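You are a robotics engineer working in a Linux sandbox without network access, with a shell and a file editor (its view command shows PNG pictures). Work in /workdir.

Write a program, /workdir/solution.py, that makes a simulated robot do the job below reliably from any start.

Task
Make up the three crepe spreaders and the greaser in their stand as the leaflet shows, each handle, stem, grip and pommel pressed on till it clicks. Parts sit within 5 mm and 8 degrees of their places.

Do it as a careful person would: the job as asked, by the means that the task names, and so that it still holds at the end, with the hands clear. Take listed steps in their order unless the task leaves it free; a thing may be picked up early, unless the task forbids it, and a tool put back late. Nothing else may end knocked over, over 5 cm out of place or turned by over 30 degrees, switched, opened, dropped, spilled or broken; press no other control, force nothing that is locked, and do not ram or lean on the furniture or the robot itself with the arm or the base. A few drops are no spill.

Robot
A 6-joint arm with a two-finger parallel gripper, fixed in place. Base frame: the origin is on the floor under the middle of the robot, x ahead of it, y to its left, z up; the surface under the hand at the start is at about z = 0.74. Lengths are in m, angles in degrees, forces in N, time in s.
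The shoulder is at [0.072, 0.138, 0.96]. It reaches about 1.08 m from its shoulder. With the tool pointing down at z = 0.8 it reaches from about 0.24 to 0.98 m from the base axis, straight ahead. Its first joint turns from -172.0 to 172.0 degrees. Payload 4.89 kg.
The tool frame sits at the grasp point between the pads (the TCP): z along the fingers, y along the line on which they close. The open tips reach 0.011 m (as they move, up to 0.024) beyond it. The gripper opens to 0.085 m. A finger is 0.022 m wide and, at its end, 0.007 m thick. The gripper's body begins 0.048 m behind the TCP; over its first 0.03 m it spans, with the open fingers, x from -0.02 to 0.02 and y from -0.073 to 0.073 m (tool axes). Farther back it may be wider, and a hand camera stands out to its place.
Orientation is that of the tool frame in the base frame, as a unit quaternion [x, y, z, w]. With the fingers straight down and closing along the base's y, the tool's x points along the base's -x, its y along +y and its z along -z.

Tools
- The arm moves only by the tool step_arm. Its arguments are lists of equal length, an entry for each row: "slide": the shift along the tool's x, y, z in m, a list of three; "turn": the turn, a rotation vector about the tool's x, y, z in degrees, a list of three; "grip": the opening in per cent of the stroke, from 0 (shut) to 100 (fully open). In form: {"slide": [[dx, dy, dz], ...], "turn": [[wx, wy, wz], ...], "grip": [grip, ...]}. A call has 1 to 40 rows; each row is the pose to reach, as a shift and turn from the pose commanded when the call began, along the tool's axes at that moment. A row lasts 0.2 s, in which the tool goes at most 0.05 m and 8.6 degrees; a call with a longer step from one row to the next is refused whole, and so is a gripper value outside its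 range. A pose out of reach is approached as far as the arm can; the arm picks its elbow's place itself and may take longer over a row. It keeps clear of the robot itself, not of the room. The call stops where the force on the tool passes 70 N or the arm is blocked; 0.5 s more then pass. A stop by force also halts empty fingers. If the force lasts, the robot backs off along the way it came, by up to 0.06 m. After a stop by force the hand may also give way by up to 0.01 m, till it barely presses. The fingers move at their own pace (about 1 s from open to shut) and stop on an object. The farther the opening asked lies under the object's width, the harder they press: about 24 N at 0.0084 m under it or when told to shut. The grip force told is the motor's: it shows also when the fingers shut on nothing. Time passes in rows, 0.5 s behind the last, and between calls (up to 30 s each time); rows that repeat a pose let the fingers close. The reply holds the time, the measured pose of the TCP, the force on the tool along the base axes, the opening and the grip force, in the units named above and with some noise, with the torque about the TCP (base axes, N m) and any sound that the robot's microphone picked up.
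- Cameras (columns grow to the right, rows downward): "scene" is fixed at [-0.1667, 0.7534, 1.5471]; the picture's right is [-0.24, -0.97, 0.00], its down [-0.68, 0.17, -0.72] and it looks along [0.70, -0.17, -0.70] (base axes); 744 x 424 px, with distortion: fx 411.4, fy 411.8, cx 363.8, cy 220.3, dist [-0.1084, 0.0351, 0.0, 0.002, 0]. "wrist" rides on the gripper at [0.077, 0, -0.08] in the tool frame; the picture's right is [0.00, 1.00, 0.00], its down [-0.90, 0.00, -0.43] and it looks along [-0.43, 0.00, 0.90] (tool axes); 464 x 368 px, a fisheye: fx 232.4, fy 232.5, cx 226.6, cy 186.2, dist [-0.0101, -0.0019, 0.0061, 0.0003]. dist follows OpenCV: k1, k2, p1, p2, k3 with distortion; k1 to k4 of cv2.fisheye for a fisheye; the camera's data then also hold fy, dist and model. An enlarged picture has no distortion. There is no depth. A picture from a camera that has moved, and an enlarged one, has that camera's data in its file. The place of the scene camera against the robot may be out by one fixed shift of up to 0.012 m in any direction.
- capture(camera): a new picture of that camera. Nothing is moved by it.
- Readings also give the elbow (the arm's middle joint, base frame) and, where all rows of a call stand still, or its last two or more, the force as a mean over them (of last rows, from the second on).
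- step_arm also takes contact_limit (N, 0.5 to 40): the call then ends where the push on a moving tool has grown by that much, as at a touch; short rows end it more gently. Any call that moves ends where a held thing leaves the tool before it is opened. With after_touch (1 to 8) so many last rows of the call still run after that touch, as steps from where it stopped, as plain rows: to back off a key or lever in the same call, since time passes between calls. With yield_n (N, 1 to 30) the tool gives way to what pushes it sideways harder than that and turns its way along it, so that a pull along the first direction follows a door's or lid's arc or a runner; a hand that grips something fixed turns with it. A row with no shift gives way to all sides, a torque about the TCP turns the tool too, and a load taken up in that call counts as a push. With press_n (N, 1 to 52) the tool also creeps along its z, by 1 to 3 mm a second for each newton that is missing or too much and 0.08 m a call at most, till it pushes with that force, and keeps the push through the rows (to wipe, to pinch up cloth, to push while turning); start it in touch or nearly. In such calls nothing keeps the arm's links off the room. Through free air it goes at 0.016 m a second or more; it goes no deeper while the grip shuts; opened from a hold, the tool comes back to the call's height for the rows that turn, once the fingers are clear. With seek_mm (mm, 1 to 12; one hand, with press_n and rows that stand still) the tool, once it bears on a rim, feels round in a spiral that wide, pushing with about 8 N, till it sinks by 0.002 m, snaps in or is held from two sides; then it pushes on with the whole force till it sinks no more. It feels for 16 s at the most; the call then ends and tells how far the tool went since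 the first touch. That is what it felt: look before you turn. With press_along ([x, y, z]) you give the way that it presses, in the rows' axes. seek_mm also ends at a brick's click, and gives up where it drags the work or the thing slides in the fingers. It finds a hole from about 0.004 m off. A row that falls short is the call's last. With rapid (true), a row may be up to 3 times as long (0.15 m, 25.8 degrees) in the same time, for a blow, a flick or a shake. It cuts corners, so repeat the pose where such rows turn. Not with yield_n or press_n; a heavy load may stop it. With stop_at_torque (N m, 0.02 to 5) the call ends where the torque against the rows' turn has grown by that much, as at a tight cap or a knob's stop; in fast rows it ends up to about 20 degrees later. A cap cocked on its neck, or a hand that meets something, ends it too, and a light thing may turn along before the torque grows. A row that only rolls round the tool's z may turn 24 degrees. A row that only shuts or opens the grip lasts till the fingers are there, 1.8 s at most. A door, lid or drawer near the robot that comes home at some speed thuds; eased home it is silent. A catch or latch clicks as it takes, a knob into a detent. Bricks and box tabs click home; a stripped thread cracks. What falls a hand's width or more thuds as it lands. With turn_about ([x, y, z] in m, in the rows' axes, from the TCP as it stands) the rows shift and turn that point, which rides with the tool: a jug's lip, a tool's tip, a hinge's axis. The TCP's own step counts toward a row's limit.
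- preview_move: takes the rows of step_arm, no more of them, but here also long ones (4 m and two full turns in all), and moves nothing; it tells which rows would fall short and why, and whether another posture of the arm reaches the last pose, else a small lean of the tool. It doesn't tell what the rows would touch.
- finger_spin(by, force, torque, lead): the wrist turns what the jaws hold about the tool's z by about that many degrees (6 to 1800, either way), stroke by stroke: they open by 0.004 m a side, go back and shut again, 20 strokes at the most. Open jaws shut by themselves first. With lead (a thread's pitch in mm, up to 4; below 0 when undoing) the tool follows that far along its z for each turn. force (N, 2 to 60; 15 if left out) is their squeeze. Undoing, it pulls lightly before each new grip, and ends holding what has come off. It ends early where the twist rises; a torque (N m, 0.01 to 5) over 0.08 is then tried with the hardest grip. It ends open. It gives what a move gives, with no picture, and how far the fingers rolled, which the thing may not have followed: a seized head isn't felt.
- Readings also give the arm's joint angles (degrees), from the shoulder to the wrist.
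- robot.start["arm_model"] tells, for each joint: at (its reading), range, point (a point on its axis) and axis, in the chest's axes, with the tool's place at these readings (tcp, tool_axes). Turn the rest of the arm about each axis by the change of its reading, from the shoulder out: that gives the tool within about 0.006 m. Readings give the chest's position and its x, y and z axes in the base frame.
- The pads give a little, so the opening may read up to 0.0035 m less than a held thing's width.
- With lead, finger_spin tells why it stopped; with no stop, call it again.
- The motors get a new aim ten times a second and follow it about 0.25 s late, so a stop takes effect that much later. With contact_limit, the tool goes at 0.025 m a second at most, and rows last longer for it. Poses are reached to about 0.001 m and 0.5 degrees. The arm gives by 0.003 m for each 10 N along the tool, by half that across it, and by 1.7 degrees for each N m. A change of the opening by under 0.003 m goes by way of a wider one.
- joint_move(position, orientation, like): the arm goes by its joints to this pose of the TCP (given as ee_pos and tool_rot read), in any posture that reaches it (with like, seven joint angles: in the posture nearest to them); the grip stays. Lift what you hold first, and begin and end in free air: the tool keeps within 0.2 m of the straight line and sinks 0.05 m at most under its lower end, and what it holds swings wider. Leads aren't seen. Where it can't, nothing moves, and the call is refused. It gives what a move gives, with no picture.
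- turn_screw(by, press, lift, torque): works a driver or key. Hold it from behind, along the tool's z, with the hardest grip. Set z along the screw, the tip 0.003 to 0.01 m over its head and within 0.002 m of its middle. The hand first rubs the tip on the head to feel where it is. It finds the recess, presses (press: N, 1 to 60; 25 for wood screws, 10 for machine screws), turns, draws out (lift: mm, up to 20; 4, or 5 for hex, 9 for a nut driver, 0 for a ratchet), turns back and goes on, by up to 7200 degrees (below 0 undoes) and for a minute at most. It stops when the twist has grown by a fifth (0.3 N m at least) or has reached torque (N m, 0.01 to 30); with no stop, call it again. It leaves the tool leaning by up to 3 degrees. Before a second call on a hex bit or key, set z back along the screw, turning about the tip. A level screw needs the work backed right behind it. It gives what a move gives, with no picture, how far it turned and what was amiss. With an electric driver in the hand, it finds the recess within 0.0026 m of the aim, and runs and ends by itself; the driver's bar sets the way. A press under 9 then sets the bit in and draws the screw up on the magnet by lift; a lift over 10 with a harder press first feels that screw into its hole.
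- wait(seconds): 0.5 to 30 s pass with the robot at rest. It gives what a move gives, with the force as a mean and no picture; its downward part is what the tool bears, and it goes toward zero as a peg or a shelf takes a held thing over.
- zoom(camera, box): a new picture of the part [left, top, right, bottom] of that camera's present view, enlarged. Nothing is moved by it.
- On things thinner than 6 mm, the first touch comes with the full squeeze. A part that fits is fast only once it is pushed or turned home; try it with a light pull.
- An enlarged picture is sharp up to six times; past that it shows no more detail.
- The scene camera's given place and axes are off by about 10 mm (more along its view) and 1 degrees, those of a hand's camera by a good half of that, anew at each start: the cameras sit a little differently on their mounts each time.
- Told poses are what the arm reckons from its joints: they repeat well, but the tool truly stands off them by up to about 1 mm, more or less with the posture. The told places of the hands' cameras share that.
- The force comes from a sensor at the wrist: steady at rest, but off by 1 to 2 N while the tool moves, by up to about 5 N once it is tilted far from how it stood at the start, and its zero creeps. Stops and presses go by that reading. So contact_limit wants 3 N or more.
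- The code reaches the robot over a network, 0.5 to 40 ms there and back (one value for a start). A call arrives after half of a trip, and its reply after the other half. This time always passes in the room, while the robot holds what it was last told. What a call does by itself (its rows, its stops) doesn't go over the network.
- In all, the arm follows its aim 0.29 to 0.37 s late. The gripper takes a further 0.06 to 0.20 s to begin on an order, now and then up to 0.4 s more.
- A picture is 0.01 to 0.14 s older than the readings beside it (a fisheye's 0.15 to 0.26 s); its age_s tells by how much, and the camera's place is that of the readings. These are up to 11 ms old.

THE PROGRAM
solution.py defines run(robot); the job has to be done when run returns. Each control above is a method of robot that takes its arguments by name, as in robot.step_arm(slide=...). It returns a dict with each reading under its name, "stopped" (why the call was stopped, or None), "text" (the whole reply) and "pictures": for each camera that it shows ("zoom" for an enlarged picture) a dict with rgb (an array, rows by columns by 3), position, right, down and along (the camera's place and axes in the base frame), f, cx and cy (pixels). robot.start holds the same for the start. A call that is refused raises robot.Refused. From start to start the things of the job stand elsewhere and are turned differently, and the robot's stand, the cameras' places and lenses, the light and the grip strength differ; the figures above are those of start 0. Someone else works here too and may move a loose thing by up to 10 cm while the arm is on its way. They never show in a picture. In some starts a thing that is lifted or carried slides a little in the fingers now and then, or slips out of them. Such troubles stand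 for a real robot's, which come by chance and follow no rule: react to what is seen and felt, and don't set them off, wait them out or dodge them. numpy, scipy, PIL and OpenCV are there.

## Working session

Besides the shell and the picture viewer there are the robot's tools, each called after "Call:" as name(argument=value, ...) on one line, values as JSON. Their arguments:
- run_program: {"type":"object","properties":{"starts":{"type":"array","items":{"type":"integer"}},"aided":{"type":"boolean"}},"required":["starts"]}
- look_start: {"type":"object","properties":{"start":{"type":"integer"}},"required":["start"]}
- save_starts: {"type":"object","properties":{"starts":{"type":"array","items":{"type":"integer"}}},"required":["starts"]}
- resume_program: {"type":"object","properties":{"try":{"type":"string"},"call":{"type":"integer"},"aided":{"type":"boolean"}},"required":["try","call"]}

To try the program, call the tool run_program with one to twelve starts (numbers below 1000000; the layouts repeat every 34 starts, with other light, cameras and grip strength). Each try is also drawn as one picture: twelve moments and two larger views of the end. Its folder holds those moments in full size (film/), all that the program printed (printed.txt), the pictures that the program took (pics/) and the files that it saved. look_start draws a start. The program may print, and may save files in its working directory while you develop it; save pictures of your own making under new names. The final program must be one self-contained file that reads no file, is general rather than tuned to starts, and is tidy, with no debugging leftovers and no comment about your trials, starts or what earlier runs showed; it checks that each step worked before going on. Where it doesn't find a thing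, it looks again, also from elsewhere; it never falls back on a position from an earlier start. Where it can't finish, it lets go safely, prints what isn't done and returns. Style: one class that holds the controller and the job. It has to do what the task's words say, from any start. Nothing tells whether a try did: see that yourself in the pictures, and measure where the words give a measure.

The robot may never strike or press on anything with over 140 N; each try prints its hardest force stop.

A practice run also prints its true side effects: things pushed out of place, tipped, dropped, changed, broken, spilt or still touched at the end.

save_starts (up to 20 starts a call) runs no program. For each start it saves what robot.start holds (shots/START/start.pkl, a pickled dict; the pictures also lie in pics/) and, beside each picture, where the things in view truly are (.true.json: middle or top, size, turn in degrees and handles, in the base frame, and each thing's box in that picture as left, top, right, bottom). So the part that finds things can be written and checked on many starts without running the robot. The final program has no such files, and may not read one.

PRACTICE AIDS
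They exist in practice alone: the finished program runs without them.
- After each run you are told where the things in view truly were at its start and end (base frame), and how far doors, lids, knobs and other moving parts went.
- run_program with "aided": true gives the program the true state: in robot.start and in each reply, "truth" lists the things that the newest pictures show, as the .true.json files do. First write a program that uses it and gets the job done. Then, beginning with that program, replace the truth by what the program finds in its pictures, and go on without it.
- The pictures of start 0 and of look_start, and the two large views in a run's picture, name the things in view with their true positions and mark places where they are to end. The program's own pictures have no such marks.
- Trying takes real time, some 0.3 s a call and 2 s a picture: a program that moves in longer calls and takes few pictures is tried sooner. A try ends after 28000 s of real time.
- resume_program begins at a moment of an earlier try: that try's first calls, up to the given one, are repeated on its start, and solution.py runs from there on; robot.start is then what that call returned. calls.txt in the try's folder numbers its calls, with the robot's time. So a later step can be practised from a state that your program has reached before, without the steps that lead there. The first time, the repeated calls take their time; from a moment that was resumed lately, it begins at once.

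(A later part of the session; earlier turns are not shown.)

```bash
cd /workdir && ls && wc -l src/*.py dev.py && cat build.sh && cat src/head.py src/vision.py
```

```text
base.py
build.sh
clean.py
dev.py
lg.sh
mont.py
pics
runs
shots
solution.py
src
start0
tmp
  128 src/detect.py
   44 src/head.py
  143 src/job0.py
  235 src/job1.py
  113 src/plan.py
  299 src/see.py
  145 src/things.py
  251 src/vision.py
   90 dev.py
 1448 total
#!/bin/bash
cd /workdir
cat src/head.py src/vision.py src/things.py src/detect.py src/job0.py src/plan.py src/see.py src/job1.py > clean.py
if [ "$1" = final ]; then cp clean.py solution.py; else cat clean.py dev.py > solution.py; fi
python -c "import ast;ast.parse(open('solution.py').read())" && python -m pyflakes clean.py 2>/dev/null; wc -l solution.py
"""Makes up three crepe spreaders and a greaser in their stand, in the order of the leaflet."""
from itertools import permutations
from types import SimpleNamespace as NS

import cv2
import numpy as np
from scipy.ndimage import gaussian_filter1d
from scipy.optimize import least_squares
from scipy.spatial.transform import Rotation as Rot

MM = 0.001
UP = np.array([0.0, 0.0, 1.0])

# The stand, in its own frame: (x, bar length) of each slot, the well, and their heights.
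SLOTS = ((-0.112, 0.12), (-0.045, 0.15), (0.022, 0.18))
WELL_X, SEAT_Y = 0.098, 0.006
STAND_TOP, SLOT_FLOOR, WELL_FLOOR = 0.032, 0.014, 0.021

# The drilled block that holds the handles and the stem: x of its holes, and the height of the parts' feet.
RACK_HOLES, RACK_FLOOR = (-0.0902, -0.0316, 0.0261), 0.008
RACK_STEM, RACK_STEM_FLOOR = 0.088, 0.02

# Spans of the three tints of each colour, relative to the table top.
COLOURS = {
    'table': ((-0.07, 0.14), (-0.09, 0.09), (-1.2, 0.6)),
    'stand': ((-0.32, -0.05), (-0.02, 0.27), (-2.5, -0.1)),
    'wood': ((-0.36, 0.06), (0.16, 0.7), (-0.12, 2)),
    'rack': ((-0.3, 0.06), (0.2, 0.7), (-0.8, 2)),
    'red': ((0.25, 2), (-0.3, 0.3), (-2, 2)),
    'green': ((-2, -0.55), (0.1, 1.2), (-2, 2)),
    'blue': ((-2, -0.45), (-2, -0.33), (-2, 2)),
    'black': ((-0.6, -0.17), (-0.35, 0.02), (-3, -0.15)),
    'pale': ((-0.55, -0.22), (-0.2, 0.14), (-0.15, 2)),
    'steel': ((-0.6, -0.14), (-0.25, 0.14), (-0.7, 2)),
}

STROKE = 0.085           # the gripper's widest opening
LEAST_BEND = 12          # degrees that the elbow keeps from straight
PAD_DEPTH = 0.014        # from the finger tips to the point of the pads that holds a part
FINGER_GAP = 0.016       # how much wider than a part the fingers open
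HOVER = 0.05             # how far over a grasp or a seat the hand stops to look
TILTS = (0, 8, -8, 16, -16, 24, -24, 32, -32, 39, -39, 45, -45, 51, -51, 57, -57, 63, -63)


# ---------------------------------------------------------------- shapes

def lathe(*rings):
    """A convex round body from (radius, height) rings in mm."""
    a = np.linspace(0, 2 * np.pi, 48, endpoint=False)
    cloud = np.concatenate([np.c_[r * np.cos(a), r * np.sin(a), np.full(len(a), z)] for r, z in rings])
    return NS(cloud=cloud * MM, round=True)


def brick(x, y, z, bevel=0.0):
    """A box from its three (low, high) spans in mm, with bevelled edges."""
    cloud = [[s[k] + (0 if axis == j else bevel * (1 - 2 * k)) for j, (s, k) in enumerate(zip((x, y, z), corner))]
             for corner in np.ndindex(2, 2, 2) for axis in range(3)]
    return NS(cloud=np.unique(cloud, axis=0) * MM, round=False)


def frame(p=(0, 0, 0), R=None):
    T = np.eye(4)
    T[:3, 3] = p
    if R is not None:
        T[:3, :3] = R
    return T


def turn(axis, degrees):
    return Rot.from_rotvec(np.multiply.outer(np.radians(degrees), axis)).as_matrix()


def carry(T, points):
    return points @ T[:3, :3].T + T[:3, 3]


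def yaw_of(T):
    return np.degrees(np.arctan2(T[1, 0], T[0, 0]))


def lean_of(T):
    return np.degrees(np.arccos(np.clip(T[2, 2], -1, 1)))


def wrap(degrees):
    return (degrees + 180) % 360 - 180


def nudged(T, x, pivot):
    """T shifted by x[:3] and turned by the rotation vector x[3:] about the pivot."""
    R = Rot.from_rotvec(x[3:]).as_matrix()
    return frame(pivot + x[:3] - R @ pivot, R) @ T


def between(A, B, shares):
    """Poses on the straight way from A to B."""
    w = Rot.from_matrix(B[:3, :3] @ A[:3, :3].T).as_rotvec()
    return [nudged(A, np.r_[B[:3, 3] - A[:3, 3], w] * share, A[:3, 3]) for share in shares]


def apart(A, B):
    """The distance and the angle between two poses."""
    return np.linalg.norm(B[:3, 3] - A[:3, 3]), np.degrees(Rot.from_matrix(B[:3, :3] @ A[:3, :3].T).magnitude())


def raised(T, height):
    return frame(UP * height) @ T


# ---------------------------------------------------------------- pictures

def tints(rgb):
    """Red over green, green over blue and brightness, all as logarithms."""
    log = np.log(np.asarray(rgb, np.float32) + 4)
    return np.stack([log[..., 0] - log[..., 1], log[..., 1] - log[..., 2], log.mean(-1)], -1)


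def likeness(tint, colour):
    """How well tints, taken relative to the table top, match a colour: 0 to 1."""
    low, high = np.array(COLOURS[colour], np.float32).T
    inside = np.minimum(tint - low, high - tint) / np.array([0.05, 0.05, 0.2], np.float32)
    return np.clip(0.5 + inside.min(-1), 0, 1)


def place_of(picture):
    return frame(picture['position'], Rot.from_matrix(np.c_[picture['right'], picture['down'], picture['along']]).as_matrix())


def project(view, points):
    q = (points - view.T[:3, 3]) @ view.T[:3, :3]
    x = q[..., :2] / np.maximum(q[..., 2:], 0.004)
    if view.dist is not None:
        r2 = np.minimum((x * x).sum(-1, keepdims=True), 1.6)
        x = x * (1 + view.dist[0] * r2 + view.dist[1] * r2 * r2)
    return x * view.f + view.centre


def ground(view, pixel, z):
    """The point at height z that a pixel of an undistorted picture shows."""
    ray = view.T[:3, :3] @ np.r_[(np.asarray(pixel) - view.centre) / view.f, 1]
    return view.T[:3, 3] + ray * (z - view.T[2, 3]) / min(ray[2], -0.05)


def sample(image, uv):
    """Values of an image at pixel places of any shape; nought outside it."""
    flat = np.clip(uv.reshape(-1, 2), -9, 9999).astype(np.float32)
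    rows = np.resize(flat, (max(1, -(-len(flat) // 512)), 512, 2))
    out = cv2.remap(image, rows, None, cv2.INTER_LINEAR)
    return out.reshape((-1,) + image.shape[2:])[:len(flat)].reshape(uv.shape[:-1] + image.shape[2:])


def paint(view, clouds, grow=0):
    """The mask of what convex clouds of points cover in a picture."""
    mask = np.zeros(view.rgb.shape[:2], np.uint8)
    for cloud in clouds:
        if ((cloud - view.T[:3, 3]) @ view.T[:3, 2]).max() > 0.01:
            corners = np.clip(project(view, cloud), -20000, 20000)
            cv2.fillConvexPoly(mask, cv2.convexHull(np.round(corners).astype(np.int32)), 1)
    if grow:
        kernel = np.ones((2 * abs(grow) + 1,) * 2, np.uint8)
        mask = cv2.dilate(mask, kernel) if grow > 0 else cv2.erode(mask, kernel)
    return mask


def clouds_of(thing, T=None, floor=-np.inf):
    """The corners of a thing's convex pieces, as far as they stand out of what it is sunk in."""
    clouds = [carry(thing.T if T is None else T, body.cloud) for body in thing.bodies]
    return [np.maximum(cloud, [-np.inf, -np.inf, floor]) for cloud in clouds if cloud[:, 2].max() > floor + 0.001]


def outline(view, thing, T):
    """Points on a thing's outline and their outward normals in the picture."""
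    clouds = clouds_of(thing, T)
    points, normals = [], []
    hulls = [cv2.convexHull(project(view, cloud).astype(np.float32), returnPoints=False)[:, 0] for cloud in clouds]
    for k, (cloud, hull) in enumerate(zip(clouds, hulls)):
        ring = cloud[np.r_[hull, hull[0]]]
        uv = project(view, ring)
        edge = np.diff(uv, axis=0)
        run = np.r_[0, np.cumsum(np.linalg.norm(edge, axis=1) + 1e-9)]
        at = np.linspace(0, run[-1], int(np.clip(run[-1] / 3, 24, 220)), endpoint=False)
        i = np.searchsorted(run, at, 'right') - 1
        share = ((at - run[i]) / (run[i + 1] - run[i]))[:, None]
        depth = np.maximum((ring - view.T[:3, 3]) @ view.T[:3, 2], 0.004)[:, None]
        share = share * depth[i] / (share * depth[i] + (1 - share) * depth[i + 1])
        point = ring[i] * (1 - share) + ring[i + 1] * share
        normal = edge[i, ::-1] * [1, -1] / (run[i + 1] - run[i])[:, None]
        spot = project(view, point)
        normal *= np.sign(((spot - uv.mean(0)) * normal).sum(1))[:, None]
        free = sample(paint(view, clouds[:k] + clouds[k + 1:], 2), spot) == 0
        points.append(point[free])
        normals.append(normal[free])
    return np.concatenate(points), np.concatenate(normals)


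def rims(view, T):
    """Points on the edges of the stand's top, their normals, and which lie on its outer edge."""
    rows = []
    for x, y, w, l in [(x, SEAT_Y, 0.0096, l / 2 + 0.0009) for x, l in SLOTS] + [(0, 0, 0.15, 0.11)]:
        outer = w > 0.1
        for s in (-1, 1):
            rows += [(x + s * w, y + t, s, 0, outer) for t in np.linspace(0.003 - l, l - 0.003, 30)]
            rows += [(x + t, y + s * l, 0, s, outer) for t in np.linspace(0.003 - w, w - 0.003, 30 if outer else 8)]
    for a in np.linspace(0, 2 * np.pi, 48, endpoint=False):
        rows.append((WELL_X + 0.0285 * np.cos(a), SEAT_Y + 0.0285 * np.sin(a), np.cos(a), np.sin(a), False))
    rows = np.array(rows, float)
    points = carry(T, np.c_[rows[:, :2], np.full(len(rows), STAND_TOP)])
    out = rows[:, 2:4] @ T[:3, :2].T
    spot = project(view, points)
    along = project(view, points + 1e-4 * np.cross(UP, out)) - spot
    normals = along[:, ::-1] * [1, -1] / (np.linalg.norm(along, axis=1)[:, None] + 1e-12)
    normals *= np.sign(((project(view, points + 1e-4 * out) - spot) * normals).sum(1))[:, None]
    outer = rows[:, 4] > 0
    keep = ~outer | (((view.T[:3, 3] - points) * out).sum(1) < -0.005)
    return points[keep], normals[keep], outer[keep]


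def edges(view, thing, T, reach, hidden, floor=-np.inf):
    """Where a picture shows a thing's edges, searched within reach (m) of where T puts them."""
    if thing.kind == 'stand':
        points, normals, outer = rims(view, T)
    else:
        points, normals = outline(view, thing, T)
        outer = np.ones(len(points), bool)
    spot = project(view, points)
    far = np.linalg.norm(points - view.T[:3, 3], axis=1)
    keep = (points[:, 2] > floor) & (sample(1 - hidden, spot) > 0) & (spot.min(1) > 5) & (spot < np.subtract(hidden.shape[::-1], 6)).all(1)
    points, normals, outer, spot, far = (a[keep] for a in (points, normals, outer, spot, far))
    if not len(points):
        return NS(points=points, normals=normals, at=spot, good=outer)
    scale = view.f / np.median(far)
    span = float(np.clip(reach * scale, 2.5, 90))
    deep = int(np.clip((0.009 if thing.colour == 'black' else 0.005) * scale, 6, 90))
    steps = np.arange(-span - deep / 2, span + 3.01, 0.5)
    line = spot[:, None] + normals[:, None] * steps[:, None]
    side = (normals[:, ::-1] * [1, -1])[:, None]
    rgb = sum(sample(view.rgb, line + side * k) for k in (-1.2, 0, 1.2)) / 3
    slope = gaussian_filter1d(np.sqrt(rgb + 4), 1.6, axis=1, order=1) * 2
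    tint = tints(gaussian_filter1d(rgb, 1.6, axis=1)) - view.table
    if thing.kind == 'stand':
        score = np.where(outer[:, None], slope[..., 0] + slope[..., 2] - 2 * slope[..., 1], slope.mean(-1) * 1.7)
    else:
        like = likeness(tint, thing.colour)
        within = np.max([np.roll(like, k, 1) for k in np.linspace(4, deep, 5).astype(int)], 0)
        score = np.linalg.norm(slope, axis=-1) * within * (1 - 0.85 * np.roll(like, -5, 1))
        if thing.colour == 'black':
            score *= np.where(slope.sum(-1) > 0, 1, 0.3)
    score[:, :deep] = score[:, -5:] = 0
    score *= sample(1 - hidden, line)
    i = np.clip((score / (1 + (steps / span) ** 2)).argmax(1), 5, len(steps) - 6)
    row = np.arange(len(i))
    sharp = score if thing.kind == 'stand' else np.linalg.norm(slope, axis=-1)
    i = i - 2 + np.stack([sharp[row, i + k] for k in range(-2, 3)]).argmax(0)
    a, b, c = (sharp[row, i + k] for k in (-1, 0, 1))
    offset = steps[i] + np.clip(0.25 * (a - c) / np.minimum(a - 2 * b + c, -1e-6), -0.5, 0.5)
    good = (score.max(1) > 0.12) & (b >= np.maximum(a, c))
    return NS(points=points, normals=normals, at=spot + normals * offset[:, None], good=good)


def fit(views, thing, T, slack, reach, covers=(), floor=-np.inf, about=None):
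    """Fits a thing's pose to its edges in pictures.

    slack tells how far it may be from T: three shifts (m) and three turns (degrees) in the frame about.
    Returns the pose, the share of the visible edge that bears it out, and the length of that edge in points.
    """
    about = frame(carry(T, thing.middle)) if about is None else about
    basis = np.kron(np.eye(2), about[:3, :3]) * np.r_[slack[:3], np.radians(slack[3:])]
    pivot = about[:3, 3]
    hidden = [view.hand | paint(view, covers, 3) for view in views]
    x, pose, share, count = np.zeros(6), T, 0.0, 0
    for span in [reach * 0.55 ** k for k in range(12) if reach * 0.55 ** k > 0.0007] + [0.0007] * 2:
        found = [edges(view, thing, pose, span, mask, floor) for view, mask in zip(views, hidden)]
        count = sum(len(e.good) for e in found)
        if sum(e.good.sum() for e in found) < 8:
            return NS(T=pose, share=0.0, count=count)
        local = [carry(np.linalg.inv(pose), e.points[e.good]) for e in found]

        def misfit(x):
            moved = nudged(T, basis @ x, pivot)
            return np.concatenate([((project(view, carry(moved, p)) - e.at[e.good]) * e.normals[e.good]).sum(1)
                                   for view, p, e in zip(views, local, found)])

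        scale = max(0.8, 0.35 * span * views[0].f / np.linalg.norm(pivot - views[0].T[:3, 3]))
        r = misfit(x)
        J = np.stack([misfit(x + 1e-3 * e) - r for e in np.eye(6)], 1) / 1e-3
        step = np.zeros(6)
        for _ in range(6):
            weight = 1 / (1 + ((r + J @ step) / scale) ** 2) ** 1.5 / (2 * scale) ** 2
            step = -np.linalg.solve((J.T * weight) @ J + np.eye(6), (J.T * weight) @ r + x)
        x = x + step
        pose = nudged(T, basis @ x, pivot)
        share = float((abs(misfit(x)) < 2 * scale).sum() / count)
    return NS(T=pose, share=share, count=count)
```

```bash
cd /workdir && cat src/things.py src/detect.py
```

```text
# ---------------------------------------------------------------- the things of the job

def new_thing(name, kind, colour, bodies, **more):
    cloud = np.concatenate([body.cloud for body in bodies])
    return NS(name=name, kind=kind, colour=colour, bodies=bodies, middle=(cloud.min(0) + cloud.max(0)) / 2,
              height=cloud[:, 2].max(), T=None, on=None, home=False, last_seen=None, **more)


def new_part(name, kind, colour, bodies, base, seat, depth, width, holds):
    """A part that goes depth into or over its base, to the pose seat in the base's frame.

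    It is gripped across its width, at one of the heights in holds.
    """
    return new_thing(name, kind, colour, bodies, base=base, seat=seat, depth=depth, width=width, holds=holds,
                     clicks=kind not in ('bar', 'puck'))


def new_fixtures():
    stand = new_thing('stand', 'stand', 'stand', [brick((-150, 150), (-110, 110), (0, 32))])
    rack = new_thing('rack', 'rack', 'rack', [brick((-120, 120), (-32, 32), (0, 36))])
    card = NS(cloud=np.array([[x, y, z] for x in (-210, 210) for y, z in ((-96.5, 0), (37.5, 265))]) * MM, round=False)
    return stand, rack, new_thing('leaflet', 'leaflet', 'pale', [card])


def new_steps(stand):
    """The parts of each step of the leaflet."""
    bars, handles, grips = [], [], []
    for (x, length), size, colour, tall in zip(SLOTS, ('short', 'medium', 'long'), ('red', 'green', 'blue'),
                                               (124, 149, 174)):
        half = length / 2 / MM
        bars.append(new_part(f'{size} bar', 'bar', 'wood', [brick((-half, half), (-9, 9), (0, 40), 1.1)], stand,
                             frame([x, SEAT_Y, SLOT_FLOOR], turn(UP, 90)), 0.018, 0.018, [0.036]))
        dowel = [lathe((5.5, 14), (6.5, 15), (6.5, tall - 1.2), (5.3, tall)), lathe((3.8, 0), (4.8, 1), (4.8, 14))]
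        handles.append(new_part(f'{size} handle', 'handle', 'wood', dowel, bars[-1], frame([0, 0, 0.026]), 0.014,
                                0.013, [(tall - 20) * MM, (tall - 12) * MM]))
        cap = [lathe((10.4, 0), (11.5, 2), (11.5, 29.7), (9.5, 33.5))]
        grips.append(new_part(f'{colour} grip', 'grip', colour, cap, handles[-1], frame([0, 0, (tall - 26) * MM]),
                              0.026, 0.023, [0.021, 0.025]))
    puck = new_part('felt puck', 'puck', 'pale', [lathe((26.3, 0), (27.5, 1.2), (27.5, 26.8), (26.3, 28))], stand,
                    frame([WELL_X, SEAT_Y, WELL_FLOOR]), 0.011, 0.055, [0.028, 0.022])
    pin = [lathe((25.4, 16), (26, 16.6), (26, 18.5), (25.4, 19.1)), lathe((6, 19), (6, 73), (5, 74)),
           lathe((3.5, 0), (4.5, 1), (4.5, 16))]
    stem = new_part('greaser stem', 'stem', 'steel', pin, puck, frame([0, 0, 0.012]), 0.016, 0.012, [0.056])
    knob = [lathe((10.3, 5), (15.7, 13.5), (17, 23), (13, 32.3)), lathe((10, 0), (10.3, 5))]
    pommel = new_part('black pommel', 'pommel', 'black', knob, stem, frame([0, 0, 0.058]), 0.016, 0.033, [0.023])
    return [bars[::-1], handles[::-1], grips[::-1], [puck], [stem], [pommel]]


def size_of(thing):
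    """The side of a square as large as a thing looks at the least."""
    spans = np.sort(np.ptp(thing.bodies[0].cloud, axis=0))
    return np.sqrt(spans[2] * spans[1 if thing.kind in ('rack', 'puck') else 0])


def mouth_of(part):
    """Points round the place where a part enters its base, in the frame of the seated part."""
    if part.kind == 'bar':
        half = part.bodies[0].cloud[:, 0].max()
        return np.array([[x, y, part.depth] for x in np.linspace(-half, half, 7) for y in (-0.01, 0.01)])
    radius = 0.028 if part.kind in ('puck', 'stem') else 0.008
    return turn(UP, np.arange(0, 360, 30))[:, :, 0] * radius + UP * part.depth


def least_width(part):
    """The narrowest that the fingers stand while they hold a part."""
    return part.width - 0.007 if part.kind == 'puck' else part.width * 0.6


def solids_of(thing, T):
    """A thing as boxes with rounded upright edges: (pose, half sizes, radius). The leaflet brings the wall along."""
    if thing.kind == 'leaflet':
        return [(T @ frame([0, -0.0295, 0.1325], turn([1, 0, 0], -26.8)), np.array([0.213, 0.003, 0.151]), 0.0),
                (T @ frame([0, 0.04, 0.09]), np.array([0.213, 0.06, 0.09]), 0.0),
                (T @ frame([0, 0.3, 0.5]), np.array([0.45, 0.19, 0.5]), 0.0)]
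    solids = []
    for body in thing.bodies:
        low, high = body.cloud.min(0), body.cloud.max(0)
        half = (high - low) / 2
        solids.append((T @ frame((low + high) / 2), half * UP if body.round else half, half[0] * body.round))
    return solids


def gap_to(solids, centres, radii):
    """The least gap between each set of balls and the solids."""
    gap = np.full(centres.shape[:-2], 1.0)
    for T, half, radius in solids:
        q = abs((centres - T[:3, 3]) @ T[:3, :3]) - half
        flat = np.hypot(np.maximum(q[..., 0], 0), np.maximum(q[..., 1], 0)) - radius
        gap = np.minimum(gap, (np.hypot(np.maximum(flat, 0), np.maximum(q[..., 2], 0)) - radii).min(-1))
    return gap


def balls_of(thing):
    """Balls (x, y, z, radius) that fill a part."""
    balls = []
    for T, half, radius in solids_of(thing, np.eye(4)):
        half = half + [radius, radius, 0]
        r = max(half.min(), 0.006)
        spans = [np.linspace(r - h, h - r, int(np.ceil((h - r) / r)) + 1) if h > r else [0] for h in half]
        spots = np.stack(np.meshgrid(*spans), -1).reshape(-1, 3)
        if radius:
            spots[:, :2] *= np.minimum(1, (radius - r) / (np.hypot(*spots[:, :2].T) + 1e-9)).clip(0)[:, None]
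        balls.append(np.c_[carry(T, spots), np.full(len(spots), r)])
    return np.concatenate(balls)


# ---------------------------------------------------------------- the hand

def tip_reach(opening):
    """How far the finger tips stand beyond the tool's origin."""
    return 0.024 - 0.0572 + np.sqrt(0.0572 ** 2 - (opening / 2 - 0.0058) ** 2)


def hand_balls(opening, tip):
    """Balls (x, y, z, radius) round the hand and its camera, in the tool frame; the radii include a margin."""
    y, knee, heel = opening / 2, 0.056 + opening * 0.085, -0.06 - opening * 0.2
    finger = [(0.009, y + 0.004, tip - 0.002, 0.004), (0.008, y + 0.009, tip - 0.007, 0.0055)]
    finger += [(0.005, y + 0.006, tip - k, 0.008) for k in (0.008, 0.018, 0.028)]
    finger += [(0.009, y + 0.009, tip - 0.047, 0.013), (0.005, y + 0.024, tip - 0.047, 0.014),
               (0.005, (y + 0.024 + knee) / 2, (tip - 0.047 + heel) / 2, 0.015), (0.005, knee, heel, 0.017),
               (0.007, y / 2 + 0.013, tip / 2 - 0.066, 0.018), (0.003, 0.045, -0.09, 0.022),
               (0.002, 0.013, -0.07, 0.024)]
    balls = [(sx * x, sy * y, z, r) for x, y, z, r in finger for sx in (-1, 1) for sy in (-1, 1)]
    balls += [(0.083, 0, -0.092, 0.029), (0.052, 0, -0.105, 0.02), (-0.042, 0, -0.094, 0.027), (-0.042, 0, -0.112, 0.027)]
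    balls += [(0, 0, z, 0.048) for z in np.arange(-0.105, -0.28, -0.028)]
    return np.array(balls)


def hand_clouds(opening):
    """Convex pieces of the hand that hide things from its camera."""
    y, tip, knee, heel = opening / 2, tip_reach(opening), 0.056 + opening * 0.085, -0.06 - opening * 0.2
    pieces = [[(0.011, y, tip), (0.011, y + 0.008, tip), (0.011, y, tip - 0.038), (0.011, y + 0.014, tip - 0.038)],
              [(0.0135, y + 0.006, tip - 0.042), (0.0135, y + 0.031, tip - 0.042), (0.0135, knee + 0.008, heel + 0.004),
               (0.0135, knee, heel - 0.01)],
              [(0.0195, y + 0.001, tip - 0.046), (0.0195, y + 0.012, tip - 0.041), (0.0195, y + 0.018, tip - 0.05),
               (0.0195, 0.005, -0.085), (0.0195, 0.022, -0.085)],
              [(0.017, 0, -0.06), (0.017, 0.03, -0.06), (0.036, 0, -0.085), (0.036, 0.045, -0.085)]]
    return [np.array([(sx * x, sy * y, z) for x, y, z in piece for sx in (-1, 1)]) for piece in pieces for sy in (-1, 1)]


def tool_axes(heading, tilt=0.0):
    """The tool's axes with its camera looking along heading and its fingers leaning that way by tilt."""
    return turn(UP, heading) @ turn([0, 1, 0], 180 - tilt)


# ---------------------------------------------------------------- finding things from scratch

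def table_tint(rgb):
    """The tints of the table top, which fills more of the picture than anything else so red."""
    tint = tints(cv2.GaussianBlur(rgb, (0, 0), 1.2)).reshape(-1, 3)
    red = tint[(tint[:, 0] > 0.22) & (tint[:, 0] - tint[:, 1] > 0.17) & (tint[:, 2] > 3.4)]
    return np.median(red, 0) if len(red) > 0.03 * len(tint) else None


def colour_map(view, colour):
    if view.tint is None:
        view.tint = tints(cv2.GaussianBlur(view.rgb, (0, 0), 0.8)) - view.table
    return likeness(view.tint, colour)


def plan_of(view, image, centre, radius, cell, heights, unknown=0.0):
    """The ground plan round centre of what an image marks at all the given heights."""
    axis = np.arange(-int(radius / cell), int(radius / cell) + 1) * cell
    x, y = np.meshgrid(centre[0] + axis, centre[1] + axis)
    marked = np.where(view.hand > 0, np.float32(0), image - np.float32(unknown))
    spots = [project(view, np.stack([x, y, np.full_like(x, z)], -1)) for z in heights]
    return np.min([sample(marked, uv) + np.float32(unknown) for uv in spots], 0)


def scan(plans, centre, cell, size, angles, score):
    """Slides and turns a pattern over ground plans; gives the best score, place and angle.

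    score gets a function mean(plan, x0, x1, y0, y1) of boxes that lie within size of the pattern's middle.
    """
    half, pad = len(plans[0]) // 2, int(size / cell) + 2
    n = 2 * half + 1
    best = (-np.inf, None, None)
    for angle in angles:
        R = turn(UP, angle)[:2, :2]
        M = np.c_[R, half - R @ [half + pad, half + pad]]
        sums = [cv2.integral(cv2.warpAffine(plan, M, (n + 2 * pad,) * 2, flags=cv2.INTER_LINEAR | cv2.WARP_INVERSE_MAP),
                             sdepth=cv2.CV_32F) for plan in plans]

        def mean(k, *box):
            x0, x1, y0, y1 = (int(np.floor(v / cell + 1)) + pad for v in box)
            part = [sums[k][y:y + n, x:x + n] for y in (y0, y1) for x in (x0, x1)]
            return (part[0] - part[1] - part[2] + part[3]) / ((x1 - x0) * (y1 - y0))

        values = score(mean)
        row, column = np.unravel_index(values.argmax(), values.shape)
        if values[row, column] > best[0]:
            best = (float(values[row, column]), centre[:2] + R @ [column - half, row - half] * cell, angle)
    return best


def ring(mean, k, x, y, width):
    """The means over the four strips that border a box with the half sizes x and y."""
    return (mean(k, x, x + width, -y, y), mean(k, -x - width, -x, -y, y),
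            mean(k, -x, x, y, y + width), mean(k, -x, x, -y - width, -y))


def spot_stand(view, centre, radius, table_z):
    """Roughly where the stand is: a brown slab with table top round it."""
    plans = [plan_of(view, colour_map(view, colour), centre, radius, 0.01, [table_z + 0.016])
             for colour in ('stand', 'table')]
    value, place, angle = scan(plans, centre, 0.01, 0.22, range(0, 180, 10), lambda mean: (
        mean(0, -0.14, 0.14, -0.1, 0.1) + sum(ring(mean, 1, 0.17, 0.13, 0.03)) / 4))
    return frame([*place, table_z], turn(UP, angle)) if value > 1.1 else None


def match_stand(view, centre, radius, table_z, angles):
    """The stand's pose by the pattern of its dark slots."""
    top = [table_z + STAND_TOP]
    slab = plan_of(view, colour_map(view, 'stand'), centre, radius + 0.19, 0.003, top, 0.5)
    shade = view.tint[..., 2]
    dark = np.clip(cv2.morphologyEx(shade, cv2.MORPH_BLACKHAT, np.ones((int(view.f / 9) | 1,) * 2)) * 2, 0, 1)
    plans = [slab, plan_of(view, dark, centre, radius + 0.19, 0.003, top)]

    def score(mean):
        total = mean(0, -0.145, 0.145, -0.105, 0.105) - sum(ring(mean, 0, 0.155, 0.115, 0.015)) / 8
        for x, length in SLOTS:
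            span = SEAT_Y - length / 2, SEAT_Y + length / 2
            total = total + (mean(1, x - 0.009, x + 0.009, *span) - mean(1, x + 0.012, x + 0.03, *span) / 2
                             - mean(1, x - 0.03, x - 0.012, *span) / 2) / 3
        return total

    value, place, angle = scan(plans, centre, 0.003, 0.18, angles, score)
    return frame([*place, table_z], turn(UP, angle)) if value > 0.9 else None


def match_leaflet(view, centre, radius, table_z, facing):
    """The leaflet's pose by its lower edge, which faces the robot."""
    plans = [plan_of(view, colour_map(view, colour), centre, radius, 0.005, [table_z]) for colour in ('pale', 'table')]
    value, place, angle = scan(plans, centre, 0.005, 0.27, facing - 90 + np.arange(-60, 61, 3), lambda mean: (
        np.minimum(mean(0, -0.2, 0, 0.003, 0.018), mean(0, 0, 0.2, 0.003, 0.018)) - mean(0, -0.2, 0.2, -0.02, -0.004)
        + (mean(1, 0.22, 0.26, -0.005, 0.012) + mean(1, -0.26, -0.22, -0.005, 0.012)) / 2))
    return frame([*place, table_z], turn(UP, angle)) @ frame([0, 0.0965, 0]) if value > 0.8 else None


def blobs(mask, least=12):
    count, labels, stats, middles = cv2.connectedComponentsWithStats(mask.astype(np.uint8))
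    return [NS(middle=middles[k], area=stats[k, 4], mask=labels == k) for k in range(1, count) if stats[k, 4] >= least]


def match_box(view, image, thing, centre, radius, floor):
    """The pose near centre at which an upright box best fills a marked patch of the picture, or None."""
    x, y, height = thing.bodies[0].cloud.max(0)
    plans = [plan_of(view, image, centre, radius + x, 0.002, floor + np.array([0.003, height - 0.003]), 0.5)]

    def score(mean):
        around = ring(mean, 0, x + 0.004, y + 0.003, 0.008)
        return (np.minimum(mean(0, -x, 0, -y, y), mean(0, 0, x, -y, y))
                - np.maximum(around[0], around[1]) - (around[2] + around[3]) / 2)

    value, place, angle = scan(plans, centre, 0.002, x + 0.02, np.arange(0, 180, 3), score)
    return frame([*place, floor], turn(UP, angle)) if value > 0.3 else None


def agreement(view, thing, T, covers=(), floor=-np.inf):
    """How fully a thing's colour fills its outline, less how far it spills over; and how much of it shows."""
    clouds = clouds_of(thing, T, floor)
    shape = paint(view, clouds)
    free = (view.hand | paint(view, covers, 1)) == 0
    whole = max(cv2.contourArea(cv2.convexHull(project(view, cloud).astype(np.float32))) for cloud in clouds)
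    shown = min(1.0, (shape * free).sum() / (whole + 1))
    if shown < 0.05:
        return 0.0, 0.0
    like = colour_map(view, thing.colour)
    wide = int(np.clip(np.sqrt(shape.sum()) / 6, 4, 20))
    border = (paint(view, clouds, wide) > paint(view, clouds, wide // 2)) & free
    return float(like[(shape > 0) & free].mean() - (like[border].mean() if border.any() else 0)), float(shown)
```

```bash
cd /workdir && cat src/job0.py src/plan.py
```

```text
# ---------------------------------------------------------------- the controller and the job

class Job:
    def __init__(self, robot):
        self.robot = robot
        self.arm = self.measure_arm()
        self.stand, self.rack, self.leaflet = new_fixtures()
        self.steps = new_steps(self.stand)
        self.parts = sum(self.steps, [])
        self.things = [self.stand, self.rack, self.leaflet] + self.parts
        self.table_z = 0.74
        self.unexplored = [(frame([0, 0, self.table_z]), np.array([2, 2, 0.27]), 0.0)]
        self.daring = 0.0
        self.held = self.hold = None
        self.opening = STROKE
        self.clicks = 0
        self.note(robot.start)
        self.fisheye = robot.start['pictures']['wrist']
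        tool = frame(self.T[:3, 3], np.dot(robot.start['arm_model']['tool_axes'], robot.start['chest axes']).T)
        self.lens = np.linalg.inv(tool) @ place_of(self.fisheye)
        self.mount = np.eye(4)
        self.table = None
        self.overviews = []
        self.unread = [part for part in self.parts if part.kind in ('handle', 'stem')]

    # ------------------------------------------------------------ moving

    def note(self, reply):
        self.T = frame(reply['ee_pos'], Rot.from_quat(reply['tool_rot']).as_matrix())
        self.width = reply['grip_width']
        self.clicks += str(reply.get('heard')).count('snap')
        return reply

    def follow(self, poses, **options):
        """Takes the tool through close poses; tells whether it got to the last one without a stop."""
        poses = np.array(poses)
        while len(poses):
            rows = np.linalg.inv(self.T) @ poses[:40]
            turns = Rot.from_matrix(rows[:, :3, :3]).as_rotvec(degrees=True)
            count = int((np.maximum.accumulate(np.linalg.norm(turns, axis=1)) < 150).sum())
            reply = self.note(self.robot.step_arm(slide=rows[:count, :3, 3].tolist(), turn=turns[:count].tolist(),
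                                                  grip=[100 * self.opening / STROKE] * count, **options))
            if reply['stopped']:
                return False
            poses = poses[count:]
        return True

    def slide(self, goal, step, rest=0, **options):
        far, angle = apart(self.T, goal)
        count = int(max(far / step, angle / 4)) + 1
        return self.follow(between(self.T, goal, [*np.arange(1, count + 1) / count] + [1] * rest), **options)

    def settle(self, goal, within=0.0003):
        """Goes straight to a near pose, and corrects what the motors leave over."""
        for _ in range(4):
            far, angle = apart(self.T, goal)
            if (far < within and angle < 600 * within) or not self.slide(goal, 0.01, rest=1):
                break

    def fingers(self, opening):
        self.opening = opening
        self.follow([self.T])

    def course(self, goal, height):
        """Rows from here up to a height, round the first joint and down to the goal."""
        ends = np.stack([self.T, goal])
        x, y, z = (ends[:, :3, 3] - self.arm.pivot * [1, 1, 0]).T
        azimuth = np.degrees(np.arctan2(y, x))
        first, last = np.c_[azimuth, np.hypot(x, y), z, np.einsum('nij,nj->ni', turn(UP, -azimuth), ends[:, :3, 2]),
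                            self.roll_of(ends, self.posture(ends[:, :3, 3], ends[:, :3, 2]))]
        knots = [first, first.copy(), last.copy(), last]
        knots[1][2], knots[2][2] = max(height, z[0]), max(height, z[1])
        rows = []
        for a, b in zip(knots, knots[1:]):
            d = abs(b - a)
            far = np.linalg.norm([np.radians(d[0]) * max(a[1], b[1]), d[1], d[2]])
            angle = np.degrees(np.linalg.norm(d[3:6])) * 1.5 + abs(b[0] - a[0] - b[6] + a[6]) + d[0] / 3
            count = int(np.ceil(1.5 * max(far / 0.04, angle / 7) - 0.01))
            t = np.arange(1, count + 1)[:, None] / max(count, 1)
            rows.append(a + (b - a) * t * t * (3 - 2 * t))
        rows = np.concatenate(rows + [[last, last]])
        R = turn(UP, rows[:, 0])
        p = self.arm.pivot * [1, 1, 0] + R[:, :, 0] * rows[:, 1:2] + UP * rows[:, 2:3]
        axis = np.einsum('nij,nj->ni', R, rows[:, 3:6] / np.linalg.norm(rows[:, 3:6], axis=1)[:, None])
        for _ in range(4):
            joints = self.posture(p, axis)
            p = p - joints.out * np.maximum(joints.excess - 0.0004, 0)[:, None]
        roll = np.radians(rows[:, 6:])
        across = np.cross(joints.fore_axis, axis) * np.sin(roll) - joints.fore_axis * np.cos(roll)
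        return np.stack([frame(at, np.c_[x, np.cross(z, x), z]) for at, x, z in zip(p, across, axis)])

    def balls(self, opening=None):
        """Balls round the hand and what it holds."""
        if self.held is None:
            opening = max(self.width, opening or 0)
            return hand_balls(min(opening, STROKE), tip_reach(min(self.width, self.opening)))
        load = balls_of(self.held)
        return np.r_[hand_balls(self.held.width, tip_reach(self.held.width)),
                     np.c_[carry(self.hold, load[:, :3]), load[:, 3]]]

    def route(self, goal, opening=None):
        """The lowest course to the goal that keeps clear of everything, or None."""
        balls, solids = self.balls(opening), self.solids()
        ends = self.room(np.stack([self.T, goal]), balls, solids, False)
        best, lowest = (-0.004, None), min(self.T[2, 3], goal[2, 3])
        for height in lowest + np.arange(0, 0.45, 0.025):
            rows = self.course(goal, height)
            poses = np.concatenate([between(a, b, [0.5, 1]) for a, b in zip([self.T, *rows], rows)])
            needed = 0.018
            for end, gap in zip((self.T, goal), ends):
                needed = np.minimum(needed, gap - 0.002 + 0.1 * np.linalg.norm(poses[:, :3, 3] - end[:3, 3], axis=1))
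            spare = (self.room(poses, balls, solids, False) - needed).min()
            if spare > best[0]:
                best = (spare, rows)
            if spare >= 0:
                break
        return best[1]

    def travel(self, goal, opening=None):
        """Goes to a pose in free air; tells whether it arrived with all that it held."""
        for _ in range(3):
            rows = self.route(goal, opening)
            if rows is None:
                return False
            self.opening = self.opening if opening is None else opening
            self.follow(rows)
            if self.lost_hold():
                return False
            far, angle = apart(self.T, goal)
            if far < 0.006 and angle < 2:
                return True
        return False

    def lost_hold(self):
        """Notes that a part has slipped out of the fingers."""
        part = self.held
        if part is None or self.width > least_width(part):
            return False
        print(f'The {part.name} slipped out of the fingers.')
        part.last_seen = carry(self.T @ self.hold, part.middle)
        part.T = self.held = None
        return True

    # ------------------------------------------------------------ the arm's reach and room

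    def measure_arm(self):
        start = self.robot.start
        model = start['arm_model']
        points, side = np.array(model['point']), np.array(model['axis'][1])
        across = (points - points[0]) @ side
        flat = points - np.outer(across, side)
        return NS(pivot=points[0] + start['chest position'], upper=np.linalg.norm(flat[3] - flat[1]),
                  fore=np.linalg.norm(flat[4] - flat[3]), upper_side=across[1], fore_side=across[3],
                  wrist_side=across[5], wrist=0.1, tool=np.linalg.norm(points[6] - model['tcp']) + 0.1,
                  roll=model['range'][6][1] - 6)

    def posture(self, p, z):
        """The arm's joints for tool places p and tool axes z; excess is how far they lie out of reach."""
        arm = self.arm
        wrist = p - arm.tool * z
        rel = wrist - arm.pivot
        pan = np.arctan2(rel[:, 1], rel[:, 0]) - np.arcsin(np.minimum(1, arm.wrist_side / np.hypot(*rel[:, :2].T)))
        out = np.stack([np.cos(pan), np.sin(pan), 0 * pan], 1)
        side = np.cross(UP, out)
        fore_axis = np.cross(z, side)
        swing = np.linalg.norm(fore_axis, axis=1)
        fore_axis /= swing[:, None] + 1e-9
        knuckle = wrist - arm.wrist * fore_axis
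        r, h = ((knuckle - arm.pivot) * out).sum(1), knuckle[:, 2] - arm.pivot[2]
        longest = (arm.upper + arm.fore) * np.cos(np.radians(LEAST_BEND / 2))
        bend = np.arccos(np.clip((r * r + h * h - arm.upper ** 2 - arm.fore ** 2) / (2 * arm.upper * arm.fore), -1, 1))
        lift = np.arctan2(r, h) - np.arctan2(arm.fore * np.sin(bend), arm.upper + arm.fore * np.cos(bend))
        elbow = arm.pivot + arm.upper * (np.sin(lift)[:, None] * out + np.cos(lift)[:, None] * UP)
        return NS(out=out, side=side, fore_axis=fore_axis, wrist=wrist, knuckle=knuckle, elbow=elbow,
                  excess=r - np.sqrt(np.maximum(longest ** 2 - h * h, 0)), cramped=(r < 0.2) | (swing < 0.35))

    def roll_of(self, poses, joints):
        x, z = poses[:, :3, 0], poses[:, :3, 2]
        return np.degrees(np.arctan2((np.cross(x, joints.fore_axis) * z).sum(1), -(joints.fore_axis * x).sum(1)))

    def room(self, poses, balls, solids, strict=True):
        """For each tool pose the gap that hand and arm leave to the table and the solids; -1 if out of reach."""
        arm = self.arm
        j = self.posture(poses[:, :3, 3], poses[:, :3, 2])
        ok = (j.excess < 0.0005) & ~j.cramped & (abs(self.roll_of(poses, j)) < arm.roll) if strict else j.excess < 0.003
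        hand = np.einsum('nij,kj->nki', poses[ok, :3, :3], balls[:, :3]) + poses[ok, None, :3, 3]
        wrist, knuckle, elbow, side, axis = (a[ok, None] for a in (j.wrist, j.knuckle, j.elbow, j.side, j.fore_axis))
        fore_end = knuckle + (arm.fore_side - arm.wrist_side) * side
        links = [(wrist, knuckle - 0.025 * axis, 5, 0.053), (knuckle, fore_end - 0.015 * side, 6, 0.053),
                 (fore_end, elbow + arm.fore_side * side, 12, 0.056), (elbow, elbow + 0.15 * side, 4, 0.075),
                 (elbow + arm.upper_side * side, arm.pivot + arm.upper_side * side, 10, 0.066)]
        limbs = np.concatenate([a + (b - a) * np.linspace(0, 1, n)[:, None] for a, b, n, _ in links], 1)
        centres = np.concatenate([hand, limbs], 1)
        radii = np.concatenate([balls[:, 3]] + [np.full(n, r) for _, _, n, r in links])
        gap = np.full(len(poses), -1.0)
        gap[ok] = np.min([gap_to(solids, centres, radii), gap_to(self.unexplored, hand, balls[:, 3]),
                          (centres[..., 2] - radii).min(-1) - self.table_z], 0)
        return gap

    def solids(self, moved=None):
        """All that stands on the table, with the things in moved at other poses."""
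        poses = [(thing, (moved or {}).get(thing.name, thing.T)) for thing in self.things if thing is not self.held]
        return [solid for thing, T in poses if T is not None for solid in solids_of(thing, T)]

    # ------------------------------------------------------------ choosing grasps

    def seat_of(self, part):
        """Where a part belongs; it stands square to the stand however its base is seen to lean."""
        seat = part.base.T @ part.seat
        return frame(seat[:3, 3], turn(UP, yaw_of(seat)))

    def grasps(self, part):
        """Tool poses in the part's frame, with what each costs."""
        deep = tip_reach(part.width) - PAD_DEPTH
        found = []
        for tilt in TILTS:
            for rank, height in enumerate(part.holds):
                for shift in (0, -0.02, 0.02) if part.kind == 'bar' else (0,):
                    G = frame([shift, 0, height], tool_axes(0, tilt)) @ frame([0, 0, -deep])
                    found.append((G, abs(tilt) / 12 + 0.2 * (tilt < 0) + 0.3 * rank + abs(shift) * 40))
        return sorted(found, key=lambda grasp: grasp[1])

    def stance(self, part, T, G, solids):
        """The best tool pose that holds a part at T with the grasp G, and what it costs (None: there is none)."""
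        spins = np.arange(0, 360, 180 if part.kind == 'bar' else 7.5)
        poses = np.stack([T @ frame(R=R) @ G for R in turn(UP, spins)])
        balls = hand_balls(part.width + FINGER_GAP, tip_reach(part.width))
        gap = self.room(poses, balls, solids)
        for rise in (HOVER / 3, HOVER * 2 / 3, HOVER):
            live = gap > -self.daring
            gap[live] = np.minimum(gap[live], self.room(raised(poses[live], rise), balls, solids))
        live = gap > -self.daring
        if not live.any():
            return None, np.inf
        poses, gap = poses[live], gap[live]
        wide = self.room(poses, balls[balls[:, 3] > 0.01], solids)
        joints = self.posture(poses[:, :3, 3], poses[:, :3, 2])
        cost = (np.maximum(0.015 - wide, 0) * 120 - np.minimum(gap, 0) * 1000
                + np.maximum(joints.excess + 0.012, 0) * 50 + abs(self.roll_of(poses, joints)) / 300)
        return poses[cost.argmin()], cost.min()

    def plan_move(self, part, start, goal):
        """The cheapest grasp that serves both at the start and at the goal, or None."""
        here, there = self.solids({part.name: start}), self.solids({part.name: goal})
        best = None
        for G, cost in self.grasps(part):
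            if best and cost >= best.cost:
                break
            pick, pick_cost = self.stance(part, start, G, here)
            if pick is None:
                continue
            put, put_cost = self.stance(part, goal, G, there)
            if put is not None and (not best or cost + pick_cost + put_cost < best.cost):
                best = NS(pick=pick, put=put, cost=cost + pick_cost + put_cost)
        return best
```

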